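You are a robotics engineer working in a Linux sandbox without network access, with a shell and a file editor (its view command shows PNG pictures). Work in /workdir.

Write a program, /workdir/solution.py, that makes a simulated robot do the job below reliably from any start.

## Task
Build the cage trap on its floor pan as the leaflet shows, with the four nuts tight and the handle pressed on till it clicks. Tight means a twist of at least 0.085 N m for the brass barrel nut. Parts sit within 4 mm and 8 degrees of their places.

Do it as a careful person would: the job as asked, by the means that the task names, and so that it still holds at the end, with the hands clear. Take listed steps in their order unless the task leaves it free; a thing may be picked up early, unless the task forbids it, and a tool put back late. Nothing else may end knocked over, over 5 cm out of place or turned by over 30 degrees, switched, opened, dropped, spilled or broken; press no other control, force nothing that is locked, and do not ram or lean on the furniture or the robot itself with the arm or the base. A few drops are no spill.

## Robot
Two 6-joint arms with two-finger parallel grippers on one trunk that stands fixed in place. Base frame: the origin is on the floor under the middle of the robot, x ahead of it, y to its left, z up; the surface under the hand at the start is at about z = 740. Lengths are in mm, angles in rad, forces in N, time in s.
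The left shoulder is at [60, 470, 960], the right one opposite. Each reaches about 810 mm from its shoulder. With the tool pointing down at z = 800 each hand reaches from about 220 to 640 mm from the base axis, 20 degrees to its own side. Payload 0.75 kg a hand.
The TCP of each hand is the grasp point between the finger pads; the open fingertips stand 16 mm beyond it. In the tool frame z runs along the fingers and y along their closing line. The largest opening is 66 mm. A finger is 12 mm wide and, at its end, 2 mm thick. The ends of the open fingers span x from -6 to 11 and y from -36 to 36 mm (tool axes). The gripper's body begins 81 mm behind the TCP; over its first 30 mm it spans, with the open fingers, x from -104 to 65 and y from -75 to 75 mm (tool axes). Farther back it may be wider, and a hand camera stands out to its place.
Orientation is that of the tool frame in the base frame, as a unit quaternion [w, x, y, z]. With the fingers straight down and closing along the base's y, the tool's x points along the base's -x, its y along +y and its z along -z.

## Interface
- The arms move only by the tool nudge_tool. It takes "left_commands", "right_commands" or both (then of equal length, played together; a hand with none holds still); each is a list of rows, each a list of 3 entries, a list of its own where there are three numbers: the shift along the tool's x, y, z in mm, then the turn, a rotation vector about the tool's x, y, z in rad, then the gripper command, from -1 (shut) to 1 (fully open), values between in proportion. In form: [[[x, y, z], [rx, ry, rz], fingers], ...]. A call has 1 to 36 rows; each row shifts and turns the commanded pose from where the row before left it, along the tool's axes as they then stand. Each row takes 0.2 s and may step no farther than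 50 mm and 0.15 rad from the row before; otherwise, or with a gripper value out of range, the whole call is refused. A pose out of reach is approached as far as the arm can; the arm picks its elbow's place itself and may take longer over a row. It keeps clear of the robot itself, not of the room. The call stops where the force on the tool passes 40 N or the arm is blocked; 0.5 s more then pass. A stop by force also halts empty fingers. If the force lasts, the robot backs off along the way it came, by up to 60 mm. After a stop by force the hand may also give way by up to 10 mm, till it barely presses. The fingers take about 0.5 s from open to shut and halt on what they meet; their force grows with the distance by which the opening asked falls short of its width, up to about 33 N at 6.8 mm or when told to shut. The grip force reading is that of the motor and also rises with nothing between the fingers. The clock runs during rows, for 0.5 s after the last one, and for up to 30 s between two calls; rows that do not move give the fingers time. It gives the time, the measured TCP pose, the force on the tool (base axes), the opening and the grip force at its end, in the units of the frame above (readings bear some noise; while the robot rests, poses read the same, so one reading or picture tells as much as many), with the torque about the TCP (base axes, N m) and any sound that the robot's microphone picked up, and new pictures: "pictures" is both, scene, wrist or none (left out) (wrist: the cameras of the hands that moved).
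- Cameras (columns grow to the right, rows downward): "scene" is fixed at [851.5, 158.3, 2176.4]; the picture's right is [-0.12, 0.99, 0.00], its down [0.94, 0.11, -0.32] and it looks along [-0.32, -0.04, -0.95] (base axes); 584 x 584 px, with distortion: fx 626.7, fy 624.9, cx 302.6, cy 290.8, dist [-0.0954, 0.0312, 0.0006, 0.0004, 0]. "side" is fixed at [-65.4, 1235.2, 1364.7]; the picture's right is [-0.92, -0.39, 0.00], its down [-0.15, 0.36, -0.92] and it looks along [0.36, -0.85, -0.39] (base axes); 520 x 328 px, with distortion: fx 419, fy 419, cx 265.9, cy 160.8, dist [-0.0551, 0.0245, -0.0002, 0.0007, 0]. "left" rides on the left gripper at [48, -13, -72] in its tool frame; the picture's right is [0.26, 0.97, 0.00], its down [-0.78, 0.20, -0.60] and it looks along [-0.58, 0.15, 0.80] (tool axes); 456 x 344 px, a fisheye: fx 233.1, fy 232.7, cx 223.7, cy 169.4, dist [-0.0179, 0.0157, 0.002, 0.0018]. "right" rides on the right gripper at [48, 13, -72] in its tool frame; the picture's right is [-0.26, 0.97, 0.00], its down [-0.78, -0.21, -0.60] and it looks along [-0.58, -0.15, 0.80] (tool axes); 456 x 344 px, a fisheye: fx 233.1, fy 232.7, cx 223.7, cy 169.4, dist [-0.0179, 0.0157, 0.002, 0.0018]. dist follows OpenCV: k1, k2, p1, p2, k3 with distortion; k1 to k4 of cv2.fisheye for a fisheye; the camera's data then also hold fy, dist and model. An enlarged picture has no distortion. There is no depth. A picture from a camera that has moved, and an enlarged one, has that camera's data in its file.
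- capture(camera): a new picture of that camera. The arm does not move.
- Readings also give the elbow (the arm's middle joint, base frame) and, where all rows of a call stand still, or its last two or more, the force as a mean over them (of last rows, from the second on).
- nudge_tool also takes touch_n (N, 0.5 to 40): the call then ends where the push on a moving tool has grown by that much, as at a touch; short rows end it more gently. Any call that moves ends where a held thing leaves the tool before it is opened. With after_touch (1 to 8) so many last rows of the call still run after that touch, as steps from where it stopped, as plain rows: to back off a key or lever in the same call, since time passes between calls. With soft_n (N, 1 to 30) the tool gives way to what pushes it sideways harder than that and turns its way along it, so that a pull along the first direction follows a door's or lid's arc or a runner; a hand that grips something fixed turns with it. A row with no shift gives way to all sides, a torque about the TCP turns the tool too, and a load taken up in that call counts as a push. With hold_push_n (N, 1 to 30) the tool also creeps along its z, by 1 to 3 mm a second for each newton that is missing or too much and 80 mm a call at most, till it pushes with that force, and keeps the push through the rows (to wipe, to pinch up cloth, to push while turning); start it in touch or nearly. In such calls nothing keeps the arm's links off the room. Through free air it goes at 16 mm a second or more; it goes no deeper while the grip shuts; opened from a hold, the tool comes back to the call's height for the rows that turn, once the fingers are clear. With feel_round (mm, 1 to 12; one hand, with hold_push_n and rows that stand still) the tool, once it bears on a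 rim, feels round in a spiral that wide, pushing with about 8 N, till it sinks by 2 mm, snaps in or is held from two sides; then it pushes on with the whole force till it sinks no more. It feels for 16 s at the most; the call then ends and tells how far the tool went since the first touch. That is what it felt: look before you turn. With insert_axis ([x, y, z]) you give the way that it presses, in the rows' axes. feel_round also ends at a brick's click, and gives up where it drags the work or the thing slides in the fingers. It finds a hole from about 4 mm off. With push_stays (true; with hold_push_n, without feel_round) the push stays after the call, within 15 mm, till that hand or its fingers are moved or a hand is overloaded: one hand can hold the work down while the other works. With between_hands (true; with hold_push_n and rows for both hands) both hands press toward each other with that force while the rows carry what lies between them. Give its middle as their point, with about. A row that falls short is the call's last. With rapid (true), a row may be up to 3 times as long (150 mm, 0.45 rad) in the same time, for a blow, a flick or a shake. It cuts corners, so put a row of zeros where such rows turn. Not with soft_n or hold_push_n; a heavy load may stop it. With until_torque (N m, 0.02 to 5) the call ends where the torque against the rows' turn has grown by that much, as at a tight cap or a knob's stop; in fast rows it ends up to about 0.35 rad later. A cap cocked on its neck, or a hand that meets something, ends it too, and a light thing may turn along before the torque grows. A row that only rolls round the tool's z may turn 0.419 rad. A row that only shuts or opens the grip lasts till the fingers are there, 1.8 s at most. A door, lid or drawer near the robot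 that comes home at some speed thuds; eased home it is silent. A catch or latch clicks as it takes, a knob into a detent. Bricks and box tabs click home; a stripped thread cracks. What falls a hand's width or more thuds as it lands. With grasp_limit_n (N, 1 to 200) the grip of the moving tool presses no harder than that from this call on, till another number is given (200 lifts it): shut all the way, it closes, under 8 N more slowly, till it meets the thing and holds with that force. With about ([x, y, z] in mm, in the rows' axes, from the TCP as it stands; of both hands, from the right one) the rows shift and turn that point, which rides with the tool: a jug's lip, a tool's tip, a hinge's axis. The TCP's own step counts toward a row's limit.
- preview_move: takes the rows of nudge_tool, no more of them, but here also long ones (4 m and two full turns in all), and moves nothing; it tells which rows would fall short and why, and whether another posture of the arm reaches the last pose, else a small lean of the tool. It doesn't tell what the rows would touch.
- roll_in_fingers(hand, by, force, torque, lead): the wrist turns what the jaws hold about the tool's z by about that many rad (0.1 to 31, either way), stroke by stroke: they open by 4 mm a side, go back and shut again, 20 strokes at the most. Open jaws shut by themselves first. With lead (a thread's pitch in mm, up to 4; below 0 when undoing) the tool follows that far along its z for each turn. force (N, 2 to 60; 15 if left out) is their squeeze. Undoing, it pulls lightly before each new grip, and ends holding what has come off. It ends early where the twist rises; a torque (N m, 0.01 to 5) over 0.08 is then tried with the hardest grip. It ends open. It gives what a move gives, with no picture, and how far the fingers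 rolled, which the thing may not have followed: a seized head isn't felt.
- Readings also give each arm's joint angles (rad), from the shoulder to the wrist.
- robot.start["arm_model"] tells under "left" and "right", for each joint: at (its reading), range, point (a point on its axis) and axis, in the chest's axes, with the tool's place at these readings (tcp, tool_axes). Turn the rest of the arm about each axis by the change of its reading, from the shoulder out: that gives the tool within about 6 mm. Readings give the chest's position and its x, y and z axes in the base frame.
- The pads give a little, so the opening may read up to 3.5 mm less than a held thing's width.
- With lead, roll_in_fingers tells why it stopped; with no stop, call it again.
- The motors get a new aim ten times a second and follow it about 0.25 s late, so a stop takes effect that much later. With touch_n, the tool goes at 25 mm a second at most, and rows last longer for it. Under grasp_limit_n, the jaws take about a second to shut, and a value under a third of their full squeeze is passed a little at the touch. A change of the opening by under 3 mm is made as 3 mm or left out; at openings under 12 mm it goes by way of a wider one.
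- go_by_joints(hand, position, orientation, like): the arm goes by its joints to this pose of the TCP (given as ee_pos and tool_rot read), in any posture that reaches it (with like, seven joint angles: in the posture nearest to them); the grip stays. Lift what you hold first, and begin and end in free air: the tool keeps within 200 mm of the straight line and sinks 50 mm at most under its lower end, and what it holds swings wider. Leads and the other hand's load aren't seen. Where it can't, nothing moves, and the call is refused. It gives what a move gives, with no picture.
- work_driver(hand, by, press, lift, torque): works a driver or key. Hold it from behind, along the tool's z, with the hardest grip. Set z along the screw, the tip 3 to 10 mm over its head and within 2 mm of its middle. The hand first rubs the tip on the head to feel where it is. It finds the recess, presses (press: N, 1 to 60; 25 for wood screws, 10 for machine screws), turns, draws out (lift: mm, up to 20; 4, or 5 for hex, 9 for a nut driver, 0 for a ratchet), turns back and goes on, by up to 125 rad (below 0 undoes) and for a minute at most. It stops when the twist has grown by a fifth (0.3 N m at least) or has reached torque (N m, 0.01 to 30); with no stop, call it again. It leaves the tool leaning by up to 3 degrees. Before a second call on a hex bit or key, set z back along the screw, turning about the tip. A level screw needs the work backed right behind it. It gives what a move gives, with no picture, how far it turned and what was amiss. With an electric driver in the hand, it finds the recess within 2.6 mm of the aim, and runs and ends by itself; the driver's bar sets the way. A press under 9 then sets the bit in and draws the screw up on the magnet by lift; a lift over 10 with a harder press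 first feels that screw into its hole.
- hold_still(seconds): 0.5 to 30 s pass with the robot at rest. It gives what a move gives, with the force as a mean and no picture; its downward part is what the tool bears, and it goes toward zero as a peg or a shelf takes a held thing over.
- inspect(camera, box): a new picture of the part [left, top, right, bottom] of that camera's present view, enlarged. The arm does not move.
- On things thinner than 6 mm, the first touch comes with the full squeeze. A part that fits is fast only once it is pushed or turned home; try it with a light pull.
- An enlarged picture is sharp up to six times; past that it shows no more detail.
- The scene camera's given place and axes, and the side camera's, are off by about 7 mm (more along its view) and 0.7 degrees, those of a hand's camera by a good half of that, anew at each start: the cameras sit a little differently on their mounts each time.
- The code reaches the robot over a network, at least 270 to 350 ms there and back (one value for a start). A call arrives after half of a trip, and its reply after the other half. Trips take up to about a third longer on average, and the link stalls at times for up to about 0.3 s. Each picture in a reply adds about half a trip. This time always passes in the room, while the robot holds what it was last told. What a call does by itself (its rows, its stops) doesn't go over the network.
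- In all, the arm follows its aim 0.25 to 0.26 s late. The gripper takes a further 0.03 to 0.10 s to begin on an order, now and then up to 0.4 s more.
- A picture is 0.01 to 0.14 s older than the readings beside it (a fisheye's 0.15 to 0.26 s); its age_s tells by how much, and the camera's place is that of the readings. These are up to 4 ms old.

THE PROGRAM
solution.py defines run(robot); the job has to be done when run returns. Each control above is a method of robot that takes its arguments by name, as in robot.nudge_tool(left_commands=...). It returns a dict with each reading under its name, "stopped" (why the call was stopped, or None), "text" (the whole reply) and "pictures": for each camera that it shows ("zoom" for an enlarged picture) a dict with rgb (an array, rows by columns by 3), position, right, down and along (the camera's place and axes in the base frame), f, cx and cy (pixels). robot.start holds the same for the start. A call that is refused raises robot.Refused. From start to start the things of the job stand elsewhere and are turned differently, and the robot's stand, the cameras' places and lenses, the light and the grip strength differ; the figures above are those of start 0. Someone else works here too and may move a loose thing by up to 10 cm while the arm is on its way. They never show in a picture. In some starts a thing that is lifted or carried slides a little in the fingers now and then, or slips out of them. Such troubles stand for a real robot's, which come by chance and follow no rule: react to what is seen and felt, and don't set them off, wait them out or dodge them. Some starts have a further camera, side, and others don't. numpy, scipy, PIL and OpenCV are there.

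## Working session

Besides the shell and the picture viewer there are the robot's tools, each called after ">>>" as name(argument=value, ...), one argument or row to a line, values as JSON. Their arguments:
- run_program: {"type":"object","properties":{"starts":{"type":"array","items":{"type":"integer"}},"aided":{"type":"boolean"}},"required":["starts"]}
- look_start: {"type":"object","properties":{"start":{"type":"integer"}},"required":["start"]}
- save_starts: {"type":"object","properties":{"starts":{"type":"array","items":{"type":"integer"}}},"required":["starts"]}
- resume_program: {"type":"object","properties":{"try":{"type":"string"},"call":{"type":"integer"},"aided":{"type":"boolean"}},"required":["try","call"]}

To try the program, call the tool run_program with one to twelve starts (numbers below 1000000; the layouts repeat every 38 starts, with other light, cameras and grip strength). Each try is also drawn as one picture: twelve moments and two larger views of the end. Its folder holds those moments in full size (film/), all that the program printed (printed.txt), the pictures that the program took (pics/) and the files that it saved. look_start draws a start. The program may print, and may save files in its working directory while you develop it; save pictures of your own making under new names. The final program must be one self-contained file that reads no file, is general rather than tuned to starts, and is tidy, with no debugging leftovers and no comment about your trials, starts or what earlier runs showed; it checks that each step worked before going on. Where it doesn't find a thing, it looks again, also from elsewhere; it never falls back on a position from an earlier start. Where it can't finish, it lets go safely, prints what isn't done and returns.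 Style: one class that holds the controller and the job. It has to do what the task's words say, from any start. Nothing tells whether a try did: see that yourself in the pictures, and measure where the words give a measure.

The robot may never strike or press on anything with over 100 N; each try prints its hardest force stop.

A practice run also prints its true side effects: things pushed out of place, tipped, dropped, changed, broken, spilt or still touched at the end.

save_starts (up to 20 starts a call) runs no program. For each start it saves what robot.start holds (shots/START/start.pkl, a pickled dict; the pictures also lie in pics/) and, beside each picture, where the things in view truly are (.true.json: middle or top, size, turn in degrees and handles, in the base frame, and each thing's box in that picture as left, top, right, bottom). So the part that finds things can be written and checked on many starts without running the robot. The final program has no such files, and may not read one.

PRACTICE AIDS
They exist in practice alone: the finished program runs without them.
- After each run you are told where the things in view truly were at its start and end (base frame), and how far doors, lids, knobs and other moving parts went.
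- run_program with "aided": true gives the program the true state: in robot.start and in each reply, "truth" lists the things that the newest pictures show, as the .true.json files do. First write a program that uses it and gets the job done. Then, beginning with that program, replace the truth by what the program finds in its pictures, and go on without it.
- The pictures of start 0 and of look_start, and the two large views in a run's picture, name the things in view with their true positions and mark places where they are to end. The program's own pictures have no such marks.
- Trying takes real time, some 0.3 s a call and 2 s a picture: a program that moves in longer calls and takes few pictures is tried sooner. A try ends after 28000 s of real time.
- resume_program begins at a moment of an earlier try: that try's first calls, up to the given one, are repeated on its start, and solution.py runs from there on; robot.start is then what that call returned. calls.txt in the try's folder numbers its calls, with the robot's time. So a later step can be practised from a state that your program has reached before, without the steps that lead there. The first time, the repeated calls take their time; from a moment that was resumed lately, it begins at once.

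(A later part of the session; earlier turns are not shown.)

```bash
cd /workdir; cat src/c_motion.py
```

```text
class TrapBuilder:
    """The controller and the job. A step that fails raises RuntimeError and is then tried again."""

    def __init__(self, robot):
        self.robot = robot
        self.random = np.random.default_rng(0)
        self.jig = Record(shape=jig(), pose=np.eye(4))
        self.parts, self.seats = [], []
        for form, homes, seats in leaflet():
            self.parts += [varied(home or site(0, 0, 0), shape=form, pose=home and home.pose, home=home) for home in homes]
            self.seats += [varied(seat, shape=form, part=None, done=False, moves=0, failures=0, just_failed=False) for seat in seats]
        self.scenery, self.clicked, self.searches = [], False, 0
        self.board_start = np.eye(4)
        self.whim = 0.0  # how much chance has a say in the choice of a grasp
        self.daring = DARING[0]
        self.finger, self.limbs = finger_skin(), [(link, skin([limb], 30)) for link, limb in LIMBS[1:]]
        *self.arms, self.scene = self.cameras = [self.new_camera(name) for name in ("left", "right", "scene")]
        self.note(robot.start)

    def new_camera(self, name):
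        """A camera as the robot reports it. An arm and the camera on its hand share one record."""
        start = self.robot.start
        picture = start["pictures"][name]
        camera = Record(name=name, moves=name in ("left", "right"), lens=picture, joints=None, sightings=[],
                        nominal_base=self.picture_pose(picture), nominal_mount=np.eye(4), error=np.zeros(18),
                        doubt=np.r_[[15] * 3, [0.02] * 3, [1e-6] * 12], balance=np.ones(3))
        if camera.moves:
            camera.side = 1 if name == "left" else -1
            camera.command = self.joint_reading(camera, start)
            tool = self.shoulder(camera) @ chain(camera.command)[-1]
            camera.nominal_mount, camera.nominal_base = inv(tool) @ camera.nominal_base, self.shoulder(camera)
            camera.doubt = np.r_[[10] * 3, [0.007] * 3, 0.015, 0.012, 0.015, 0.05, 0.04, 0.05, [4] * 3, [0.006] * 3]
            camera.jaws, camera.miss, camera.miss_doubt = WIDE, 0 * MISS_SIZE, np.diag(MISS_SIZE ** 2)
            camera.palm = palm_skin(camera.side)
            camera.held = camera.grip = camera.width = camera.skew = None
        camera.base, camera.mount, camera.zero = camera.nominal_base, camera.nominal_mount, np.zeros(6)
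        camera.covariance = np.diag(camera.doubt ** 2)
        return camera

    # ------------------------------------------------------------ readings

    @staticmethod
    def picture_pose(picture):
        pose = shift(picture["position"])
        pose[:3, :3] = Rotation.from_matrix([picture[key] for key in ("right", "down", "along")]).as_matrix().T
        return pose

    def joint_reading(self, arm, reply):
        """An arm's joint angles, fused with its tool's pose since both are rounded."""
        tool = shift(reply[arm.name + "_ee_pos"])
        tool[:3, :3] = Rotation.from_quat(np.roll(reply[arm.name + "_tool_rot"], -1)).as_matrix()
        joints = np.delete(reply[arm.name + "_joint angles"], 2) * [-arm.side, 1, 1, -arm.side, 1, -arm.side]
        frames = self.shoulder(arm) @ chain(joints)
        scale = np.repeat([100, 1], 3)
        slopes, miss = jacobian(frames) / scale, between(frames[-1], tool) / scale
        return joints + np.linalg.solve(slopes @ slopes.T + np.eye(6), slopes @ miss)

    def note(self, reply):
        self.reply, self.read_at = reply, time.process_time()
        self.clicked |= any(sound in str(reply.get("heard")) for sound in ("snap", "click"))
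        for arm in self.arms:
            arm.joints, arm.opening = self.joint_reading(arm, reply), reply[arm.name + "_opening"]
            if arm.held:
                arm.held.pose = self.tool(arm) @ arm.grip

    @staticmethod
    def shoulder(arm):
        """The shoulder in the robot's base frame."""
        return shift([60, 470 * arm.side, 960])

    def other(self, arm):
        return self.arms[arm is self.arms[0]]

    @staticmethod
    def frames(arm, joints=None):
        return arm.base @ chain((arm.joints if joints is None else joints) + arm.zero)

    def tool(self, arm, joints=None):
        return self.frames(arm, joints)[..., -1, :, :]

    @staticmethod
    def solve(arm, tools, lean=LEAN):
        """The joint readings that put the tool at these poses, leaning it if they are too far."""
        return unchain(leaned(inv(arm.base) @ tools, lean)) - arm.zero

    @staticmethod
    def leeway(joints):
        """How far each posture is from the joints' limits and from the hand meeting its own forearm."""
        fold = 2.2 - 0.47 * np.clip(1.5 * np.cos(joints[..., 5] - np.pi) - 0.2, 0, 1) - joints[..., 4]
        return np.minimum(np.minimum(joints - JOINT_LOW, JOINT_HIGH - joints).min(-1), fold)

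    # ------------------------------------------------------------ collisions

    def arm_solids(self, arm, joints=None, opening=None, lens=True):
        frames = self.frames(arm, joints)
        hand = PALM + LENS[arm.side] * lens + finger_solids(arm.opening if opening is None else opening)
        return placed(frames[-1], hand) + [placed(frames[link], [limb])[0] for link, limb in LIMBS]

    def kit_solids(self, *without):
        bodies = [body for body in [self.jig] + self.parts
                  if body.pose is not None and not any(body is each for each in without)]
        return [each for body in bodies for each in placed(body.pose, body.shape.solids)]

    def obstacles(self, arm, *without):
        return self.kit_solids(arm.held, *without) + self.scenery + self.arm_solids(self.other(arm))

    def hand_points(self, arm, opening):
        """Points on the hand for each opening, and the gap that each point has to keep: least at the fingertips."""
        points = np.concatenate([self.finger * [1, -1, 1], self.finger, arm.palm])
        travel = np.repeat([[0, -0.5, 0], [0, 0.5, 0], [0, 0, 0]], [len(self.finger), len(self.finger), len(arm.palm)], 0)
        return points + np.multiply.outer(opening, travel), 0.8 + 0.055 * (16 - points[:, Z])

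    def clearance(self, arm, postures, solids, opening, limit=12.0, loaded=False):
        """The room that the arm has in each posture, with or without what it holds. A lack counts least at the fingertips."""
        frames = self.frames(arm, np.atleast_2d(postures))
        groups = [(5, *self.hand_points(arm, opening))] + [(link, points, 15) for link, points in self.limbs]
        groups += [(5, apply(arm.grip, arm.held.shape.skin), 1)] if loaded and arm.held else []
        points = np.concatenate([apply(frames[:, link], local) for link, local, _ in groups], 1)
        gaps = np.concatenate([np.broadcast_to(gap, local.shape[-2]) for _, local, gap in groups])
        room = distance(solids, points.reshape(-1, 3), limit + 15).reshape(len(frames), -1) - gaps
        spikes = distance(PALM + LENS[arm.side], apply(inv(frames[:, -1]), SPIKES).reshape(-1, 3), limit + 15) - 8
        spikes = np.minimum(spikes, 2 * spikes).reshape(len(frames), -1)
        return np.c_[room, room * (1 + gaps / 10), spikes].min(1)

    def sweep(self, arm, start, end, step):
        """Postures on the straight way in joint space, about a step (mm at the hand) apart."""
        count = int(2 + abs(end - start) @ [600, 500, 400, 150, 250, 120] / step)
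        return np.linspace(start, end, count)

    def course(self, arm, postures, goal, jaws):
        """How far each posture's tool is from the start and from the goal, and the jaws there: they change halfway."""
        away = norm(self.tool(arm, postures)[:, None, :3, 3] - self.tool(arm, np.array([arm.joints, goal]))[:, :3, 3], axis=2)
        return away, np.where(away[:, 0] < away[:, 1], arm.jaws, arm.jaws if arm.held else jaws)

    def route(self, arm, goal, jaws=WIDE, margin=14.0, attempts=120):
        """Postures that lead round all obstacles to the goal, or None."""
        solids, ends = self.obstacles(arm), np.array([arm.joints, goal])

        def room_at(postures):
            opening = arm.opening if arm.held else self.course(arm, postures, goal, jaws)[1]
            return self.clearance(arm, postures, solids, opening, margin + 1, True)

        end_room = room_at(ends) - 1

        def is_free(start, end):
            postures = self.sweep(arm, start, end, 4)
            needed = np.minimum((end_room + 0.12 * self.course(arm, postures, goal, jaws)[0]).min(1), margin)
            if self.leeway(postures).min() < min(self.leeway(ends).min(), 0) - 0.02:
                return False
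            for stride in (22, 4):
                if ((room := room_at(postures[::stride])) < needed[::stride]).any():
                    return False
            narrow = room.repeat(4)[:len(postures)] < 6
            return not (narrow.any() and (room_at(postures[narrow]) < needed[narrow]).any())

        if is_free(*ends):
            return [goal]
        trees = [[[ends[0]]], [[ends[1]]]]
        for attempt in range(attempts):
            side, scale = attempt % 2, attempt // 2
            branch = trees[side][self.random.integers(len(trees[side])) * (scale > 5)]
            offset = self.random.normal(0, 5 * (scale % 20), 3) + [-12 * (scale % 5), 0, 45 + 40 * (scale % 5)]
            via = self.solve(arm, shift(offset) @ self.tool(arm, branch[-1])) + self.random.normal(0, 0.015 * (scale % 20), 6)
            via = np.clip(via, JOINT_LOW + 0.05, JOINT_HIGH - [0.05, 0.05, 0.05, 0.05, 0.4 * (scale % 2), 0.05])
            if is_free(branch[-1], via):
                trees[side].append(branch + [via])
                for partner in sorted(trees[1 - side], key=lambda other: len(other) + norm(other[-1] - via))[:5]:
                    if is_free(via, partner[-1]):
                        return (branch + [via] + partner[::-1])[::1 - 2 * side][1:]
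        return None

    # ------------------------------------------------------------ motion

    def synchronise(self, arm, joints):
        """Gives the arm an absolute command, from which rows can be reckoned anew."""
        joints = joints.clip(JOINT_LOW - 0.03, JOINT_HIGH + 0.03)
        pose = self.shoulder(arm) @ chain(joints)[-1]
        orientation = np.roll(Rotation.from_matrix(pose[:3, :3]).as_quat(), 1)
        with contextlib.suppress(self.robot.Refused):
            self.note(self.robot.go_by_joints(hand=arm.name, position=pose[:3, 3].tolist(), orientation=orientation.tolist(),
                                              like=list(self.reply[arm.name + "_joint angles"])))
            arm.command = joints

    def at_ease(self, arm):
        """The command that keeps the arm where it is, without pushing."""
        return arm.joints - SAG * self.burden(arm, arm.joints)

    @staticmethod
    def burden(arm, postures):
        return gravity_torque(postures, arm.held.shape.mass if arm.held else 0)

    def send(self, arm, commands, jaws=None, **options):
        """Plays one row for each joint command, with the jaws' opening for each row or for all."""
        tools = chain(np.vstack([arm.command, commands]))[:, -1]
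        steps = between(np.eye(4), inv(tools[:-1]) @ tools[1:]).round(7)
        jaws = np.broadcast_to(arm.jaws if jaws is None else jaws, len(steps))
        rows = [[step[:3].tolist(), step[3:].tolist(), float(2 * gap / WIDE - 1)] for step, gap in zip(steps, jaws)]
        if (norm(steps.reshape(-1, 2, 3), axis=2) > [49, 0.148]).any():
            options["rapid"] = True
        for first in range(0, len(rows), 36):
            self.note(self.robot.nudge_tool(**{arm.name + "_commands": rows[first:first + 36]}, **options))
            last = min(first + 36, len(rows)) - 1
            arm.command, arm.jaws = commands[last], jaws[last]
            if self.reply["stopped"]:
                reason, arm.command = self.reply["stopped"], arm.joints
                self.synchronise(arm, self.at_ease(arm))
                raise RuntimeError(f"the {arm.name} arm was stopped: {reason}")

    def follow(self, arm, postures, jaws=None, touching=False, rest=False, **options):
        """Moves through the postures, one a row, and stands still wherever the jaws are to change.

        The commands make up for sag, for friction and for the miss, which each free move tells more about.
        """
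        torque = self.burden(arm, postures)
        heading = np.clip(np.diff(postures, axis=0, prepend=[arm.joints]) / LEAST_STEP, -1, 1)
        friction = STICTION + STICTION_GAIN * abs(torque)
        effects = np.concatenate([inv(jacobian(chain(postures.clip(JOINT_LOW, JOINT_HIGH)))),
                                  [np.eye(6)] * len(postures), heading[:, None] * np.eye(6)], 1)
        memory = MISS_MEMORY ** np.arange(1, len(postures) + 1)[:, None]
        commands = postures - SAG * torque + heading * friction - np.einsum("nk,nkj->nj", memory * arm.miss, effects)
        arm.miss = memory[-1] * arm.miss
        arm.miss_doubt = np.outer(memory[-1], memory[-1]) * arm.miss_doubt + np.diag((1 - memory[-1] ** 2) * MISS_SIZE ** 2)

        jaws = np.broadcast_to(arm.jaws if jaws is None else jaws, len(postures))
        pauses = np.flatnonzero(np.r_[np.diff(jaws, prepend=arm.jaws), rest])
        self.send(arm, np.insert(commands, pauses, np.vstack([arm.command, commands])[pauses], 0),
                  np.insert(jaws, pauses, jaws.take(pauses, mode="clip")), **options)
        if not touching:
            self.expect(arm, postures[-1], 16)
            effect, noise = effects[-1], 0.0007 + (1 - abs(heading[-1])) * friction[-1]
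            gain = arm.miss_doubt @ effect @ inv(effect.T @ arm.miss_doubt @ effect + np.diag(noise ** 2))
            arm.miss += gain @ (arm.joints - postures[-1])
            arm.miss_doubt -= gain @ effect.T @ arm.miss_doubt

    def expect(self, arm, posture, mm):
        if not is_near(self.tool(arm), self.tool(arm, posture), mm, 0.1):
            raise RuntimeError(f"the {arm.name} hand is held up")

    def paced(self, arm, postures, mm, rad):
        """A dense path resampled to rows of at most this shift and turn, easing in and out."""
        tools = self.tool(arm, postures)
        steps = between(tools[:-1], tools[1:])
        rows = np.max([norm(steps[:, :3], axis=1) / mm, norm(steps[:, 3:], axis=1) / rad,
                       abs(np.diff(postures, axis=0)).max(1) / (2 * rad)], 0)
        clock = np.r_[0, np.cumsum(rows + 1e-6)]
        count = np.arange(np.ceil(clock[-1] + 1.2) if clock[-1] > 0.3 else 1)
        ticks = np.cumsum(np.minimum(np.minimum(0.6 + count, 0.4 + 0.4 * count[::-1]), 1))
        return np.stack([np.interp(ticks / ticks[-1] * clock[-1], clock, column) for column in postures.T], 1)

    def travel(self, arm, goal, jaws=WIDE, margin=14.0):
        """Moves through free air to a posture and comes to rest; the other arm makes way if need be."""
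        other, stops = self.other(arm), self.route(arm, goal, jaws, margin)
        if stops is None and not other.held and (way := self.route(other, self.lookout(other))):
            self.traverse(other, way)
            stops = self.route(arm, goal, jaws, margin)
        if stops is None:
            raise RuntimeError(f"the {arm.name} arm has no free way")
        self.traverse(arm, stops, jaws)

    def traverse(self, arm, stops, jaws=WIDE):
        way = np.concatenate([self.sweep(arm, a, b, 10) for a, b in itertools.pairwise([arm.joints] + stops)])
        rows = self.paced(arm, way, *((32, 0.16) if arm.held else (45, 0.25)))
        self.follow(arm, rows, self.course(arm, rows, stops[-1], jaws)[1], rest=True)

    def lookout(self, arm):
        """The posture beside the board from which an idle arm's camera overlooks it."""
        return self.solve(arm, shift([-160, 530 * arm.side, 260]) @ turn(Z, -1.5 * arm.side) @ turn(Y, np.pi))

    def park(self, arm):
        if abs(arm.joints - self.lookout(arm)).max() > 0.1:
            self.travel(arm, self.lookout(arm))

    def line(self, arm, goal):
        """The postures on the tool's straight way to a pose."""
        start = self.tool(arm)
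        postures = self.solve(arm, motion(np.linspace(0, 1, 20)[:, None] * between(start, goal), start[:3, 3]) @ start)
        if self.leeway(postures).min() < -0.07 or abs(np.diff(postures, axis=0)).max() > 0.5:
            raise RuntimeError(f"the {arm.name} arm does not reach")
        return postures

    def glide(self, arm, goal, pace=15.0, **options):
        """Moves the tool straight to a pose, by this many mm a row."""
        self.follow(arm, self.paced(arm, self.line(arm, goal), pace, 0.1), **options)

    def settle(self, arm, goal, tolerance, points=PINCH[None]):
        """Corrects the tool's pose till these of its points are within a tolerance (x, y, z), or it meets something."""
        for most in (12, 9, 8, 7, 7):
            self.expect(arm, self.solve(arm, goal), most)
            misses = apply(self.tool(arm), points) - apply(goal, points)
            if self.reply[arm.name + "_ft_force"] @ unit(misses.mean(0)) > 9:
                self.send(arm, self.at_ease(arm)[None])
                return
            if norm(misses / tolerance, axis=1).max() < 1:
                return
            self.follow(arm, self.solve(arm, goal)[None])

    def shut(self, arm, width, squeeze):
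        """Shuts the fingers and checks that they have met something of this width."""
        self.send(arm, arm.command[None], 0, grasp_limit_n=squeeze)
        if not max(width - 5, 0.9) < arm.opening < width + 4:
            met = arm.opening
            self.loosen(arm, max(width, met) + 10)
            self.back_off(arm)
            raise RuntimeError(f"the {arm.name} hand shut to {met} mm instead of {width} mm")

    def loosen(self, arm, opening):
        """Stops pushing, then opens the fingers."""
        commands, arm.held = np.array([self.at_ease(arm)] * 2), None
        self.send(arm, commands, [arm.jaws, opening])

    def back_off(self, arm):
        """Draws the open hand back along its fingers, or upward if there is no room behind it."""
        goals = backed(self.tool(arm), BACK, [0, 1, 4])
        room = self.clearance(arm, self.solve(arm, goals), self.obstacles(arm), arm.opening, 1)
        self.glide(arm, goals[room.clip(max=-2).argmax()], rest=True)
```

```bash
cd /workdir; cat src/b_kit.py
```

```text
# ---------------------------------------------------------------- the kit

TABLE = -18.0
BOARD = ((-199.7, 119.7), (-439.7, 439.7))
FIELD, CELL = ((-240, 190), (-490, 490)), 2  # where parts are sought, and on how fine a grid
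DRAW = 38.0  # how far the board may be drawn toward the robot
BOARD_COLOUR = np.array([118.0, 94.0, 75.0])
RODS = ((52, 110), (52, -110), (-52, 110), (-52, -110))
PEGS = tuple((-85, -200 - 62 * k) for k in range(4))  # on which the posts stand ready
ROD_TOP, PEG_TOP = 122.0, 21.5
SPIKES = np.array([(*rod, z) for rod in RODS for z in np.arange(ROD_TOP, 0, -12)])  # rods slip between sample points
NUT_SEAT, THREAD = 111.0, 4.8  # the height of a tight nut, and how far above that the thread takes it
PITCH, TIGHT, SNAP = 0.8, 0.13, 3.0
PINCH = np.array([3.0, 0.0, 11.0])  # the middle of the pads' contact, in the tool frame
IN_PADS = np.array([1, 0, 1, 0, 1, 0])  # the components of a step that slide a part between the pads
UPRIGHT = np.eye(4)[None]
SEATED = (3.3, 0.12)  # how far off and askew a part may sit
TRAP = solid(66, 123, (0, 111))

# The ranges of red over green, green over blue and green, in a picture balanced on the board.
YELLOW = ((0.95, 1.5), (1.6, 99), (45, 999))
RED = ((1.52, 99), (0.3, 99), (8, 999))
BLUE = ((0, 0.95), (0, 0.8), (20, 999))
GREEN = ((0, 0.9), (0.9, 1.7), (20, 999))
GREY = ((0.85, 1.1), (0.85, 1.1), (80, 999))
BLACK = ((0.75, 1.13), (0.8, 1.2), (2, 125))


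def ground(points):
    """The height of the board or the table under each point."""
    low, high = np.transpose(BOARD)
    return np.where(((points[..., :2] > low) & (points[..., :2] < high)).all(-1), 0, TABLE)


def cells(points):
    """The index of each point in the grid over the field."""
    return tuple(((points[..., k].clip(low, high - CELL) - low) / CELL).round().astype(int) for k, (low, high) in enumerate(FIELD))


def is_upright(pose):
    return abs(pose[Z, Z]) > 0.998


def spun(poses, count, span=2 * np.pi):
    """Each pose in so many headings, evenly spread over a span."""
    return (turn(Z, np.arange(count) * span / count)[:, None] @ poses).reshape(-1, 4, 4)


def rack(x, y, half_length, yaw):
    """A wooden rack with a slot for one panel."""
    rails = [solid(half_length + 9, (2.2 * side, 9 * side), (0, 16)) for side in SIDES]
    ends = [solid(((half_length + 1) * side, (half_length + 9) * side), 2.2, (0, 16)) for side in SIDES]
    return placed(shift([x, y, 0]) @ turn(Z, yaw), rails + ends)


def jig():
    """Everything that stays put: the board, the racks and the pan between its cleats."""
    solids = [solid(*BOARD, (TABLE, 0)), solid(65.7, 124.7, (0, 3)),
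              solid(42, (47, 57), (3, 17)), *at(0, 82, solid(22, 22, (3, 8.5), Z)),
              *rack(20, 300, 102, np.pi / 2), *rack(85, 300, 102, np.pi / 2),
              *rack(-105, 385, 44, 0), *rack(-105, 315, 38, 0), *rack(-105, 245, 44, 0)]
    for side in SIDES:
        solids += at(73 * side, 0, solid(5.8, 39.8, (0, 7.9))) + at(0, 132 * side, solid(24.8, 5.8, (0, 7.9)))
        solids += at(52 * side, 0, solid(1.4, 102, (3, 7))) + at(0, 110 * side, solid(44, 1.4, (3, 7)))
        solids += at(24 * side, 20, solid(2, 2, (3, 13.5), Z))
        solids += at(45, -300 + 66 * side, solid(60, 5, (0, 12), edges="none"))
    for rod, peg in zip(RODS, PEGS):
        solids += at(*rod, solid(2.5, 2.5, (3, ROD_TOP - 1), Z, "sides")) + at(*peg, solid(2, 2, (0, PEG_TOP), Z, "none"))
    holds = grasps(18, [(-153, 385, 9), (-147, 315, 9)], (0, 180), 60)
    holds += grasps(4, [(*peg, 12) for peg in PEGS], (90, -90), 45)
    return shape(solids + at(-145, 122.5, solid(36, 36, (0, 8), edges="none")), [(0, 82, 8.5, 18)], grasps=holds)


def grasps(width, points, headings, lean, cost=0.0, frame=np.eye(4), depth=0.0, least=0):
    """The ways to pinch at each point: closing across a heading, and leaning along it by up to so many degrees."""
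    tilts = [tilt for tilt in np.arange(-180, 180, 7.5) if least <= abs(tilt) <= lean]
    return [Record(width=width, cost=cost, room=0, steep=0, approach=None, pose=shift(point) @ frame @ turn(Z, np.radians(heading))
                   @ turn(Y, np.radians(180 - tilt)) @ rise(depth) @ shift(-PINCH))
            for point in points for heading in headings for tilt in tilts]


def approach(hold):
    """A grasp as the hand comes to it: maybe askew till the pads square the part, and with less than the usual room."""
    return hold.approach or hold


def mesh_panel(name, half_length, height, colour, drops):
    frame = [solid(half_length, 1.5, (z, z + 3), X, "sides") for z in (0, height - 3)]
    frame += [solid((half_length * side, (half_length - 3) * side), 1.5, (0, height), Z, "sides") for side in SIDES]
    along = (half_length - 14) * np.sin(np.linspace(-1.4, 1.4, 7 if half_length > 60 else 3))
    return shape(frame + [solid(half_length - 4, 0.6, (4, height - 4), edges="none")], name=name, colour=colour,
                 mass=4e-6 * half_length * height, likes=spun(UPRIGHT, 2), slotted=True, drops=drops,
                 grasps=grasps(3, grid(along, [0], [height - 16]), (0, 180), 90)
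                 + grasps(3, grid(along, [0], [height - 8]), (0, 180), 90, 0.8),
                 rests=spun(turn(X, [0, np.pi / 2]), 24, np.pi))


def post():
    lips = [solid((7, 13), (2.1 * side, 7 * side), (0, 105)) for side in SIDES]
    holds = [hold for z, least in ((90, 0), (50, 37)) for hold in
             grasps(20, [(0, -3, z)], (0, 180), 120, least=least) + grasps(20, [(3, 0, z)], (90, -90), 120, least=least)
             + grasps(24, [(1.5, -1.5, z)], (45, -135), 90, 1.5, depth=4, least=least)]
    return shape([solid(7, 7, (0, 105))] + lips + placed(turn(Z, -np.pi / 2), lips), [(0, 0, 0, 3.2), (0, 0, 105, 3.2)],
                 name="corner post", colour=GREY, mass=0.05, likes=UPRIGHT, drops=(0, 10), grasps=holds,
                 twins=shift([3, -3, 0]) @ spun(UPRIGHT, 4) @ shift([-3, 3, 0]),
                 rests=spun(np.r_[UPRIGHT, turn(Y, np.pi / 2) @ turn(Z, np.radians([0, 45, 90, 180, 270]))], 36))


def roof():
    solids = [solid(46, (104, 120), (0, 3)), solid(46, (-106, -94), (0, 3)), solid(12, (-94, 104), (0, 3)),
              solid(7.8, (0, 40), (3, 20)), *at(0, 20, solid(4, 4, (20, 31.5), Z)),
              *at(0, -52, solid(2, 2, (3, 21.5), Z))]
    for side in SIDES:
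        solids += [solid((46 * side, 63 * side), 120, (0, 3)), solid((2.5 * side, 6.3 * side), (-93, -87), (3, 11)),
                   solid((13 * side, 45 * side), (-93, 103), (0.5, 1.5), edges="none")]
    return shape(solids, [(x, y, z, 3.5) for x, y in RODS for z in (0, 3)],
                 name="roof", colour=GREY, mass=0.1, likes=UPRIGHT, rests=spun(UPRIGHT, 120),
                 grasps=grasps(16, grid([0], (7, 33), [13]), (90, -90), 53) + grasps(40, [(0, 20, 13)], (0, 180), 75))


def treadle():
    return shape([solid(34, 42.5, (0, 2)), solid(16, (39.5, 42.5), (2, 24))],
                 [(24 * side, 27.5, 2, 3.1) for side in SIDES], name="treadle", colour=YELLOW, mass=0.02,
                 likes=UPRIGHT, lean=0.07, drops=(0, 3, 6), rests=spun(UPRIGHT, 48),
                 grasps=grasps(3, grid((-7, 0), [41], [12.5]), (0, 180), 53)
                 + grasps(3, grid((-10, 0, 10), [41], [18]), (0, 180), 68, 0.5)
                 + grasps(32, grid([0], [41], (12.5, 18)), (90, -90), 68, 1.0))


def shutter():
    return shape([solid(44, 1.5, (0, 100)), solid(20, 1.5, (100, 135))], name="shutter", colour=RED, mass=0.03,
                 likes=spun(UPRIGHT, 2), slotted=True, drops=(0, 8), rests=spun(turn(X, [0, np.pi / 2]), 48),
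                 grasps=grasps(3, [(0, 0, 126), (-11, 0, 122), (11, 0, 122), (-28, 0, 80), (28, 0, 80)], (0, 180), 90))


def cup():
    return shape([solid(17, 17, (0, 26), Z)], [(0, 0, 26, 15.5)], name="bait cup", colour=RED, mass=0.01, squeeze=12,
                 likes=spun(UPRIGHT, 24), round=True, lean=0.12, drops=(0, 3),
                 grasps=grasps(34, [(0, 0, 19)], range(0, 360, 30), 60)
                 + grasps(34, [(0, 0, 23)], range(0, 360, 15), 83, 0.5, least=30),
                 rests=np.r_[UPRIGHT, spun(turn(Y, [0.35, 0.7, 1.1, np.pi / 2]), 16)])


def nut():
    return shape([solid(7, 7, (0.8, 15.2), Z), solid(6.4, 6.4, (0, 16), Z)], [(0, 0, 0, 3.05), (0, 0, 16, 3.05)],
                 name="nut", colour=YELLOW, mass=0.015, round=True,
                 likes=spun(np.array([np.eye(4), rise(16) @ turn(Y, np.pi)]), 24),
                 grasps=grasps(14, [(0, 0, 10)], range(0, 360, 30), 53) + grasps(14, [(0, 0, 8)], (0, 180), 180, 0.3, depth=-2.5),
                 rests=np.r_[UPRIGHT, spun(turn(Y, [np.pi / 2]), 12, np.pi)])


def lever():
    return shape([solid(6.9, 6.9, (0, 15.7), Z), solid(1.2, (-50, -7), (1.6, 4), Y, "sides"),
                  solid(1.2, (-53.2, -50.8), (4, 15), Z)], [(0, 0, 0, 2.6), (0, 0, 15.7, 2.6)],
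                 name="lever", colour=BLUE, mass=0.01, likes=UPRIGHT, painted=1, twins=spun(UPRIGHT, 10),
                 grasps=grasps(14, [(0, 0, 10)], (60, 90, 120, 240, 270, 300), 75)
                 + grasps(14, [(0, 0, 11)], (0, 30, 150, 180, 210, 330), 135, 0.3, depth=-2.5)
                 + grasps(3, [(0, -52, 10)], range(0, 360, 20), 60, 4) + grasps(3, [(0, -52, 11)], (0, 180), 135, 4, least=67),
                 rests=spun(np.r_[turn(Y, [0, np.pi / 2, -np.pi / 2]), turn(X, [-0.45])], 36))


def handle():
    """A bar with rounded edges on a round socket."""
    core, radius, bar = np.array([(-4.7, 4.7), (-35.6, 35.6), (18.6, 25.8)]), 4, []
    for axis in (X, Y, Z):
        bar.append(solid(*(core + np.outer(np.eye(3)[axis], SIDES) * (radius + 0.1)), edges="none"))
        spans = [[ends] if k == axis else np.add.outer(ends, [-radius, radius]) for k, ends in enumerate(core)]
        bar += [solid(*extents, axis, "sides") for extents in itertools.product(*spans)]
    return shape(bar + [solid(8.7, 8.7, (0, 14.6), Z)], name="handle", colour=BLACK, mass=0.02, likes=spun(UPRIGHT, 2),
                 grasps=grasps(18, [(0, 0, 22)], (90, -90), 90) + grasps(18, grid([0], (-28, 28), [22]), (90, -90), 90, 2)
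                 + grasps(17, [(0, 0, 6)], (0, 180), 180, 1, least=90)
                 + grasps(15, grid([0], (-28, 28), [22.5]), (90, -90), 180, frame=turn(Y, np.pi / 2)), drops=(SNAP,),
                 rests=np.r_[spun(UPRIGHT, 18, np.pi), spun(turn(X, [-0.3, 0, 0.3]) @ turn(Y, np.pi / 2), 36)])


def site(x, y, z, entry=0.0, quarters=0):
    """A part's place, turned by so many quarters; going down, the part enters it this far above."""
    return Record(pose=shift([x, y, z]) @ turn(Z, quarters * np.pi / 2), entry=entry, aloft=False, drop=0, cost=0)


def leaflet():
    """The steps in their order: a part's shape, the places that the jig has for it, and its seats in the trap."""
    return [
        (treadle(), [site(-145, 122.5, 8, 8)], [site(0, -7.5, 3, 11)]),
        (cup(), [None], [site(0, 82, 3, 5.5)]),
        (mesh_panel("bait guard", 38, 62, GREY, (0,)), [site(-105, 315, 0, 16)], [site(0, 52, 3, 14)]),
        (post(), [site(*peg, 0, PEG_TOP) for peg in PEGS],
         [site(x, y, 3, ROD_TOP - 3, quarters) for (x, y), quarters in zip(RODS, (-1, 2, 0, 1))]),
        (mesh_panel("long panel", 102, 100, GREEN, (0, 8, 16, 25, 35)), [site(x, 300, 0, 16, 1) for x in (20, 85)],
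         [site(x, 0, 7, 101, 1) for x in (52, -52)]),
        (mesh_panel("end panel", 44, 100, GREEN, (0, 8, 16)), [site(-105, 385, 0, 16)], [site(0, 110, 7, 101)]),
        (roof(), [site(45, -300, 12)], [site(0, 0, 108, ROD_TOP - 108)]),
        (nut(), [None] * 4, [site(x, y, NUT_SEAT + THREAD, ROD_TOP - NUT_SEAT - THREAD) for x, y in RODS]),
        (handle(), [None], [site(0, 20, 128, 12)]),
        (lever(), [None], [site(0, -52, 111, 18.5)]),
        (shutter(), [site(-105, 245, 0, 16)], [site(0, -110, 7, 120)]),
    ]


# ---------------------------------------------------------------- the robot

LINKS = ((Z, (0, 0, 0)), (Y, (0, 0, 0)), (Y, (59.55, 0, 300)), (Z, (0, 0, 300)), (Y, (0, 0, 0)), (Z, (0, 0, 199.7)))
JOINT_LOW = np.array([-2.2, -1.6, 0.40, -2.6, 0.25, -2.98])
JOINT_HIGH = np.array([2.2, 1.21, 2.75, 2.6, 2.13, 2.98])
MASSES = ((1, 0.9, (42, 0, 210)), (2, 0.35, (0, 0, 120)), (3, 0.45, (0, 0, -45)), (5, 0.9, (-8, 0, -115)))  # link, kg
SAG = np.array([0, 2.3, 1.9, 10, 7, 10]) * 1e-3  # rad that a joint yields for each N m
STICTION = np.array([2.5, 5.5, 5.2, 1.8, 2.4, 2]) * 1e-3  # rad by which a moving joint trails its command
STICTION_GAIN = np.array([0, 1.1, 0, 0, 0, 0]) * 1e-3  # and what each N m adds to that
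LEAST_STEP = np.array([3, 3, 5, 7, 7, 20]) * 1e-4  # rad; a joint that is to move less is not pushed fully
# An arm misses its aim by the tool's wander, and by each joint's unforeseen sag and friction.
MISS_SIZE = np.r_[[1.1] * 3, np.array([4, 4, 4, 0.6, 1, 1, 1.5, 2, 1, 0.8, 2.5, 1.5, 1, 1, 1]) * 1e-3]
MISS_MEMORY = np.repeat([0.82, 0.97, 0.99], 6)  # the share of each that lasts from row to row
WIDE = 66.0
BACK, HOVER = 50.0, 15.0  # how far a hand stands off before a grip, and a part above its entry
LEAN = 0.22  # the most that a hand may lean away from a grasp so as to reach it
PLAYS = {20: 0.0, 12: 0.4, 7: 2.0}  # how much wider than a part the jaws may come to it, and how awkward that is
DARING = (0, 1.5, 3)  # how much of the room round the fingers a grasp may do without, if need be
MATCH = 0.41  # the share of its edges that has to show for a body to count as seen
JITTER = spread(0.12, 0.0006)  # what the readings leave open of a camera's pose
SHOVE = spread([7, 7, 0], [0, 0, 0.2])  # what a knock does to a resting part


def chain(joints):
    """The frame after each joint, from the shoulder; the last one is the tool's."""
    frames = [np.eye(4)]
    for k, (axis, offset) in enumerate(LINKS):
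        frames.append(frames[-1] @ shift(offset) @ turn(axis, joints[..., k]))
    return np.stack(frames[1:], -3)


def hinges(frames):
    """A point on each joint's axis, and that axis."""
    return frames[..., :3, 3], np.stack([frames[..., k, :3, axis] for k, (axis, _) in enumerate(LINKS)], -2)


def jacobian(frames):
    """The tool's step for a radian of each joint, one in each row."""
    pivots, axes = hinges(frames)
    return np.concatenate([np.cross(axes, pivots[..., -1:, :] - pivots), axes], -1)


def unchain(tools):
    """The joint angles for tool poses in the shoulder's frame; out of reach the arm is stretched."""
    (ahead, _, up), forearm, hand = LINKS[2][1], LINKS[3][1][Z], LINKS[5][1][Z]
    upper, bend = np.hypot(ahead, up), np.arctan2(ahead, up)
    x, y, z = np.moveaxis(apply(tools, np.array([0, 0, -hand])), -1, 0)
    elbow = np.arccos(np.clip((x * x + y * y + z * z - upper ** 2 - forearm ** 2) / (2 * upper * forearm), -1, 1))
    waist = np.arctan2(y, x)
    lean = np.arctan2(np.hypot(x, y), z) - np.arctan2(forearm * np.sin(elbow), upper + forearm * np.cos(elbow))
    wrist = turn(Y, -lean - elbow) @ turn(Z, -waist) @ tools
    return np.stack([waist, lean - bend, elbow + bend, np.arctan2(wrist[..., 1, 2], wrist[..., 0, 2]),
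                     np.arccos(np.clip(wrist[..., 2, 2], -1, 1)), np.arctan2(wrist[..., 2, 1], -wrist[..., 2, 0])], -1)


def shortfall(tools):
    """By how much the wrist is out of reach for tool poses in the shoulder's frame."""
    wrists = apply(tools, -np.array(LINKS[5][1]))
    far = norm(wrists, axis=-1)
    return far - 605.8 * np.cos(np.maximum(np.arccos(wrists[..., Z] / far) - 1.37, 0.14))


def leaned(tools, most):
    """Tool poses in the shoulder's frame, turned about the pinch by up to this angle till they are in reach."""
    lack = shortfall(tools)
    if not most or lack.max() < 0:
        return tools
    pinch = apply(tools, PINCH)
    step = np.concatenate([0 * pinch, most * unit(np.cross(tools[..., :3, Z], pinch))], -1)
    gain = np.maximum(lack - shortfall(motion(step, pinch) @ tools), 1e-6)
    return motion(step * np.clip(lack / gain, 0, 1)[..., None], pinch) @ tools


def backed(tools, mm, steep):
    """Tool poses drawn back along the fingers, and upward so many times as much."""
    return shift(mm * unit(np.multiply.outer(steep, [0, 0, 1]) - tools[..., :3, Z])) @ tools


def gravity_torque(joints, load):
    """The torque (N m) that the arm's weight and a load (kg) put on each joint."""
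    frames = chain(joints)
    pivots, axes = hinges(frames)
    torque = np.zeros(joints.shape)
    for link, mass, centre in MASSES + ((5, load, PINCH),):
        levers = apply(frames[..., link, :, :], np.array(centre))[..., None, :] - pivots
        torque[..., :link + 1] += (np.cross(levers, [0, 0, -9.81e-3 * mass]) * axes).sum(-1)[..., :link + 1]
    return torque


def finger_section(z):
    """A finger's span in x, and in y from its tip's inner face, at this z of the tool."""
    stations = ((-80, -24, 22, 8, 30), (-55, -28, 28, 8, 30), (-35, -21, 20, 5.5, 26), (16, -2.5, 8.5, 0, 2))
    heights, *spans = np.transpose(stations)
    return np.reshape([np.interp(z, heights, span) for span in spans], (2, 2))


def finger_solids(opening):
    """Boxes that enclose both fingers."""
    solids = []
    for back, front in itertools.pairwise((-80, -55, -48, -41, -34, -27, -20, -13, -6, 1, 9, 16.5)):
        both = np.c_[finger_section(back), finger_section(front)]
        x, y = np.c_[both.min(1), both.max(1)]
        solids += [solid(x, side * (y + opening / 2), (back, front)) for side in SIDES]
    return solids


def finger_skin():
    """Points on the shut finger at +y, closer together toward its tip."""
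    slices = [(z, solid(*finger_section(z), (z, z))) for z in (16, 12, 7, 1, -6, -14, -23, -33, -44, -56, -70)]
    return np.concatenate([np.unique(skin([section], 4 + (16 - z) / 7), axis=0) for z, section in slices])


def palm_skin(side):
    """Points on the hand's body, so close together at its front that no rod fits between them."""
    fine, coarse = (skin(PALM + LENS[side], spacing) for spacing in (10, 16))
    return np.r_[fine[fine[:, Z] > -80], coarse[coarse[:, Z] < -80]]


THROAT = grid([3], np.linspace(-0.5, 0.5, 9), range(-30, -70, -6))  # the space between jaws that are 1 mm open
BITE = grid((1, 5), np.linspace(-0.48, 0.48, 25), [13]).reshape(2, -1, 3)  # and two lines between their tips
PALM = [solid((-23, 21), 76, (-110, -79)), solid((-39, 28), 30, (-138, -88)), solid((-70, -39), 16, (-140, -112)),
        solid((-114, -65), 27, (-147, -99))]
LENS = {side: [solid((20, 64), (4 * side, -28 * side), (-94, -66))] for side in SIDES}
LIMBS = ((1, solid((-30, 85), 45, (0, 330))), (2, solid(25, 40, (0, 180))), (3, solid(24, 48, (-120, 22))),
         (4, solid((-25, 42), 36, (0, 62))))
STAND = [solid((-400, 175), 610, (760, 836)), solid((-260, -140), 60, (836, 1800), Z)]  # in the robot's base frame
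STAND += [solid((-30, 150), (380 * side, 560 * side), (836, 985), Z) for side in SIDES]
ROOM = [solid((-245, 700), 900, (TABLE - 40, TABLE)), solid((160, 500), 380, (TABLE, 60)),
        solid((180, 500), 380, (60, 150)), solid((205, 500), 380, (150, 320)), solid((20, 320), (-760, -470), (TABLE, 35))]
```

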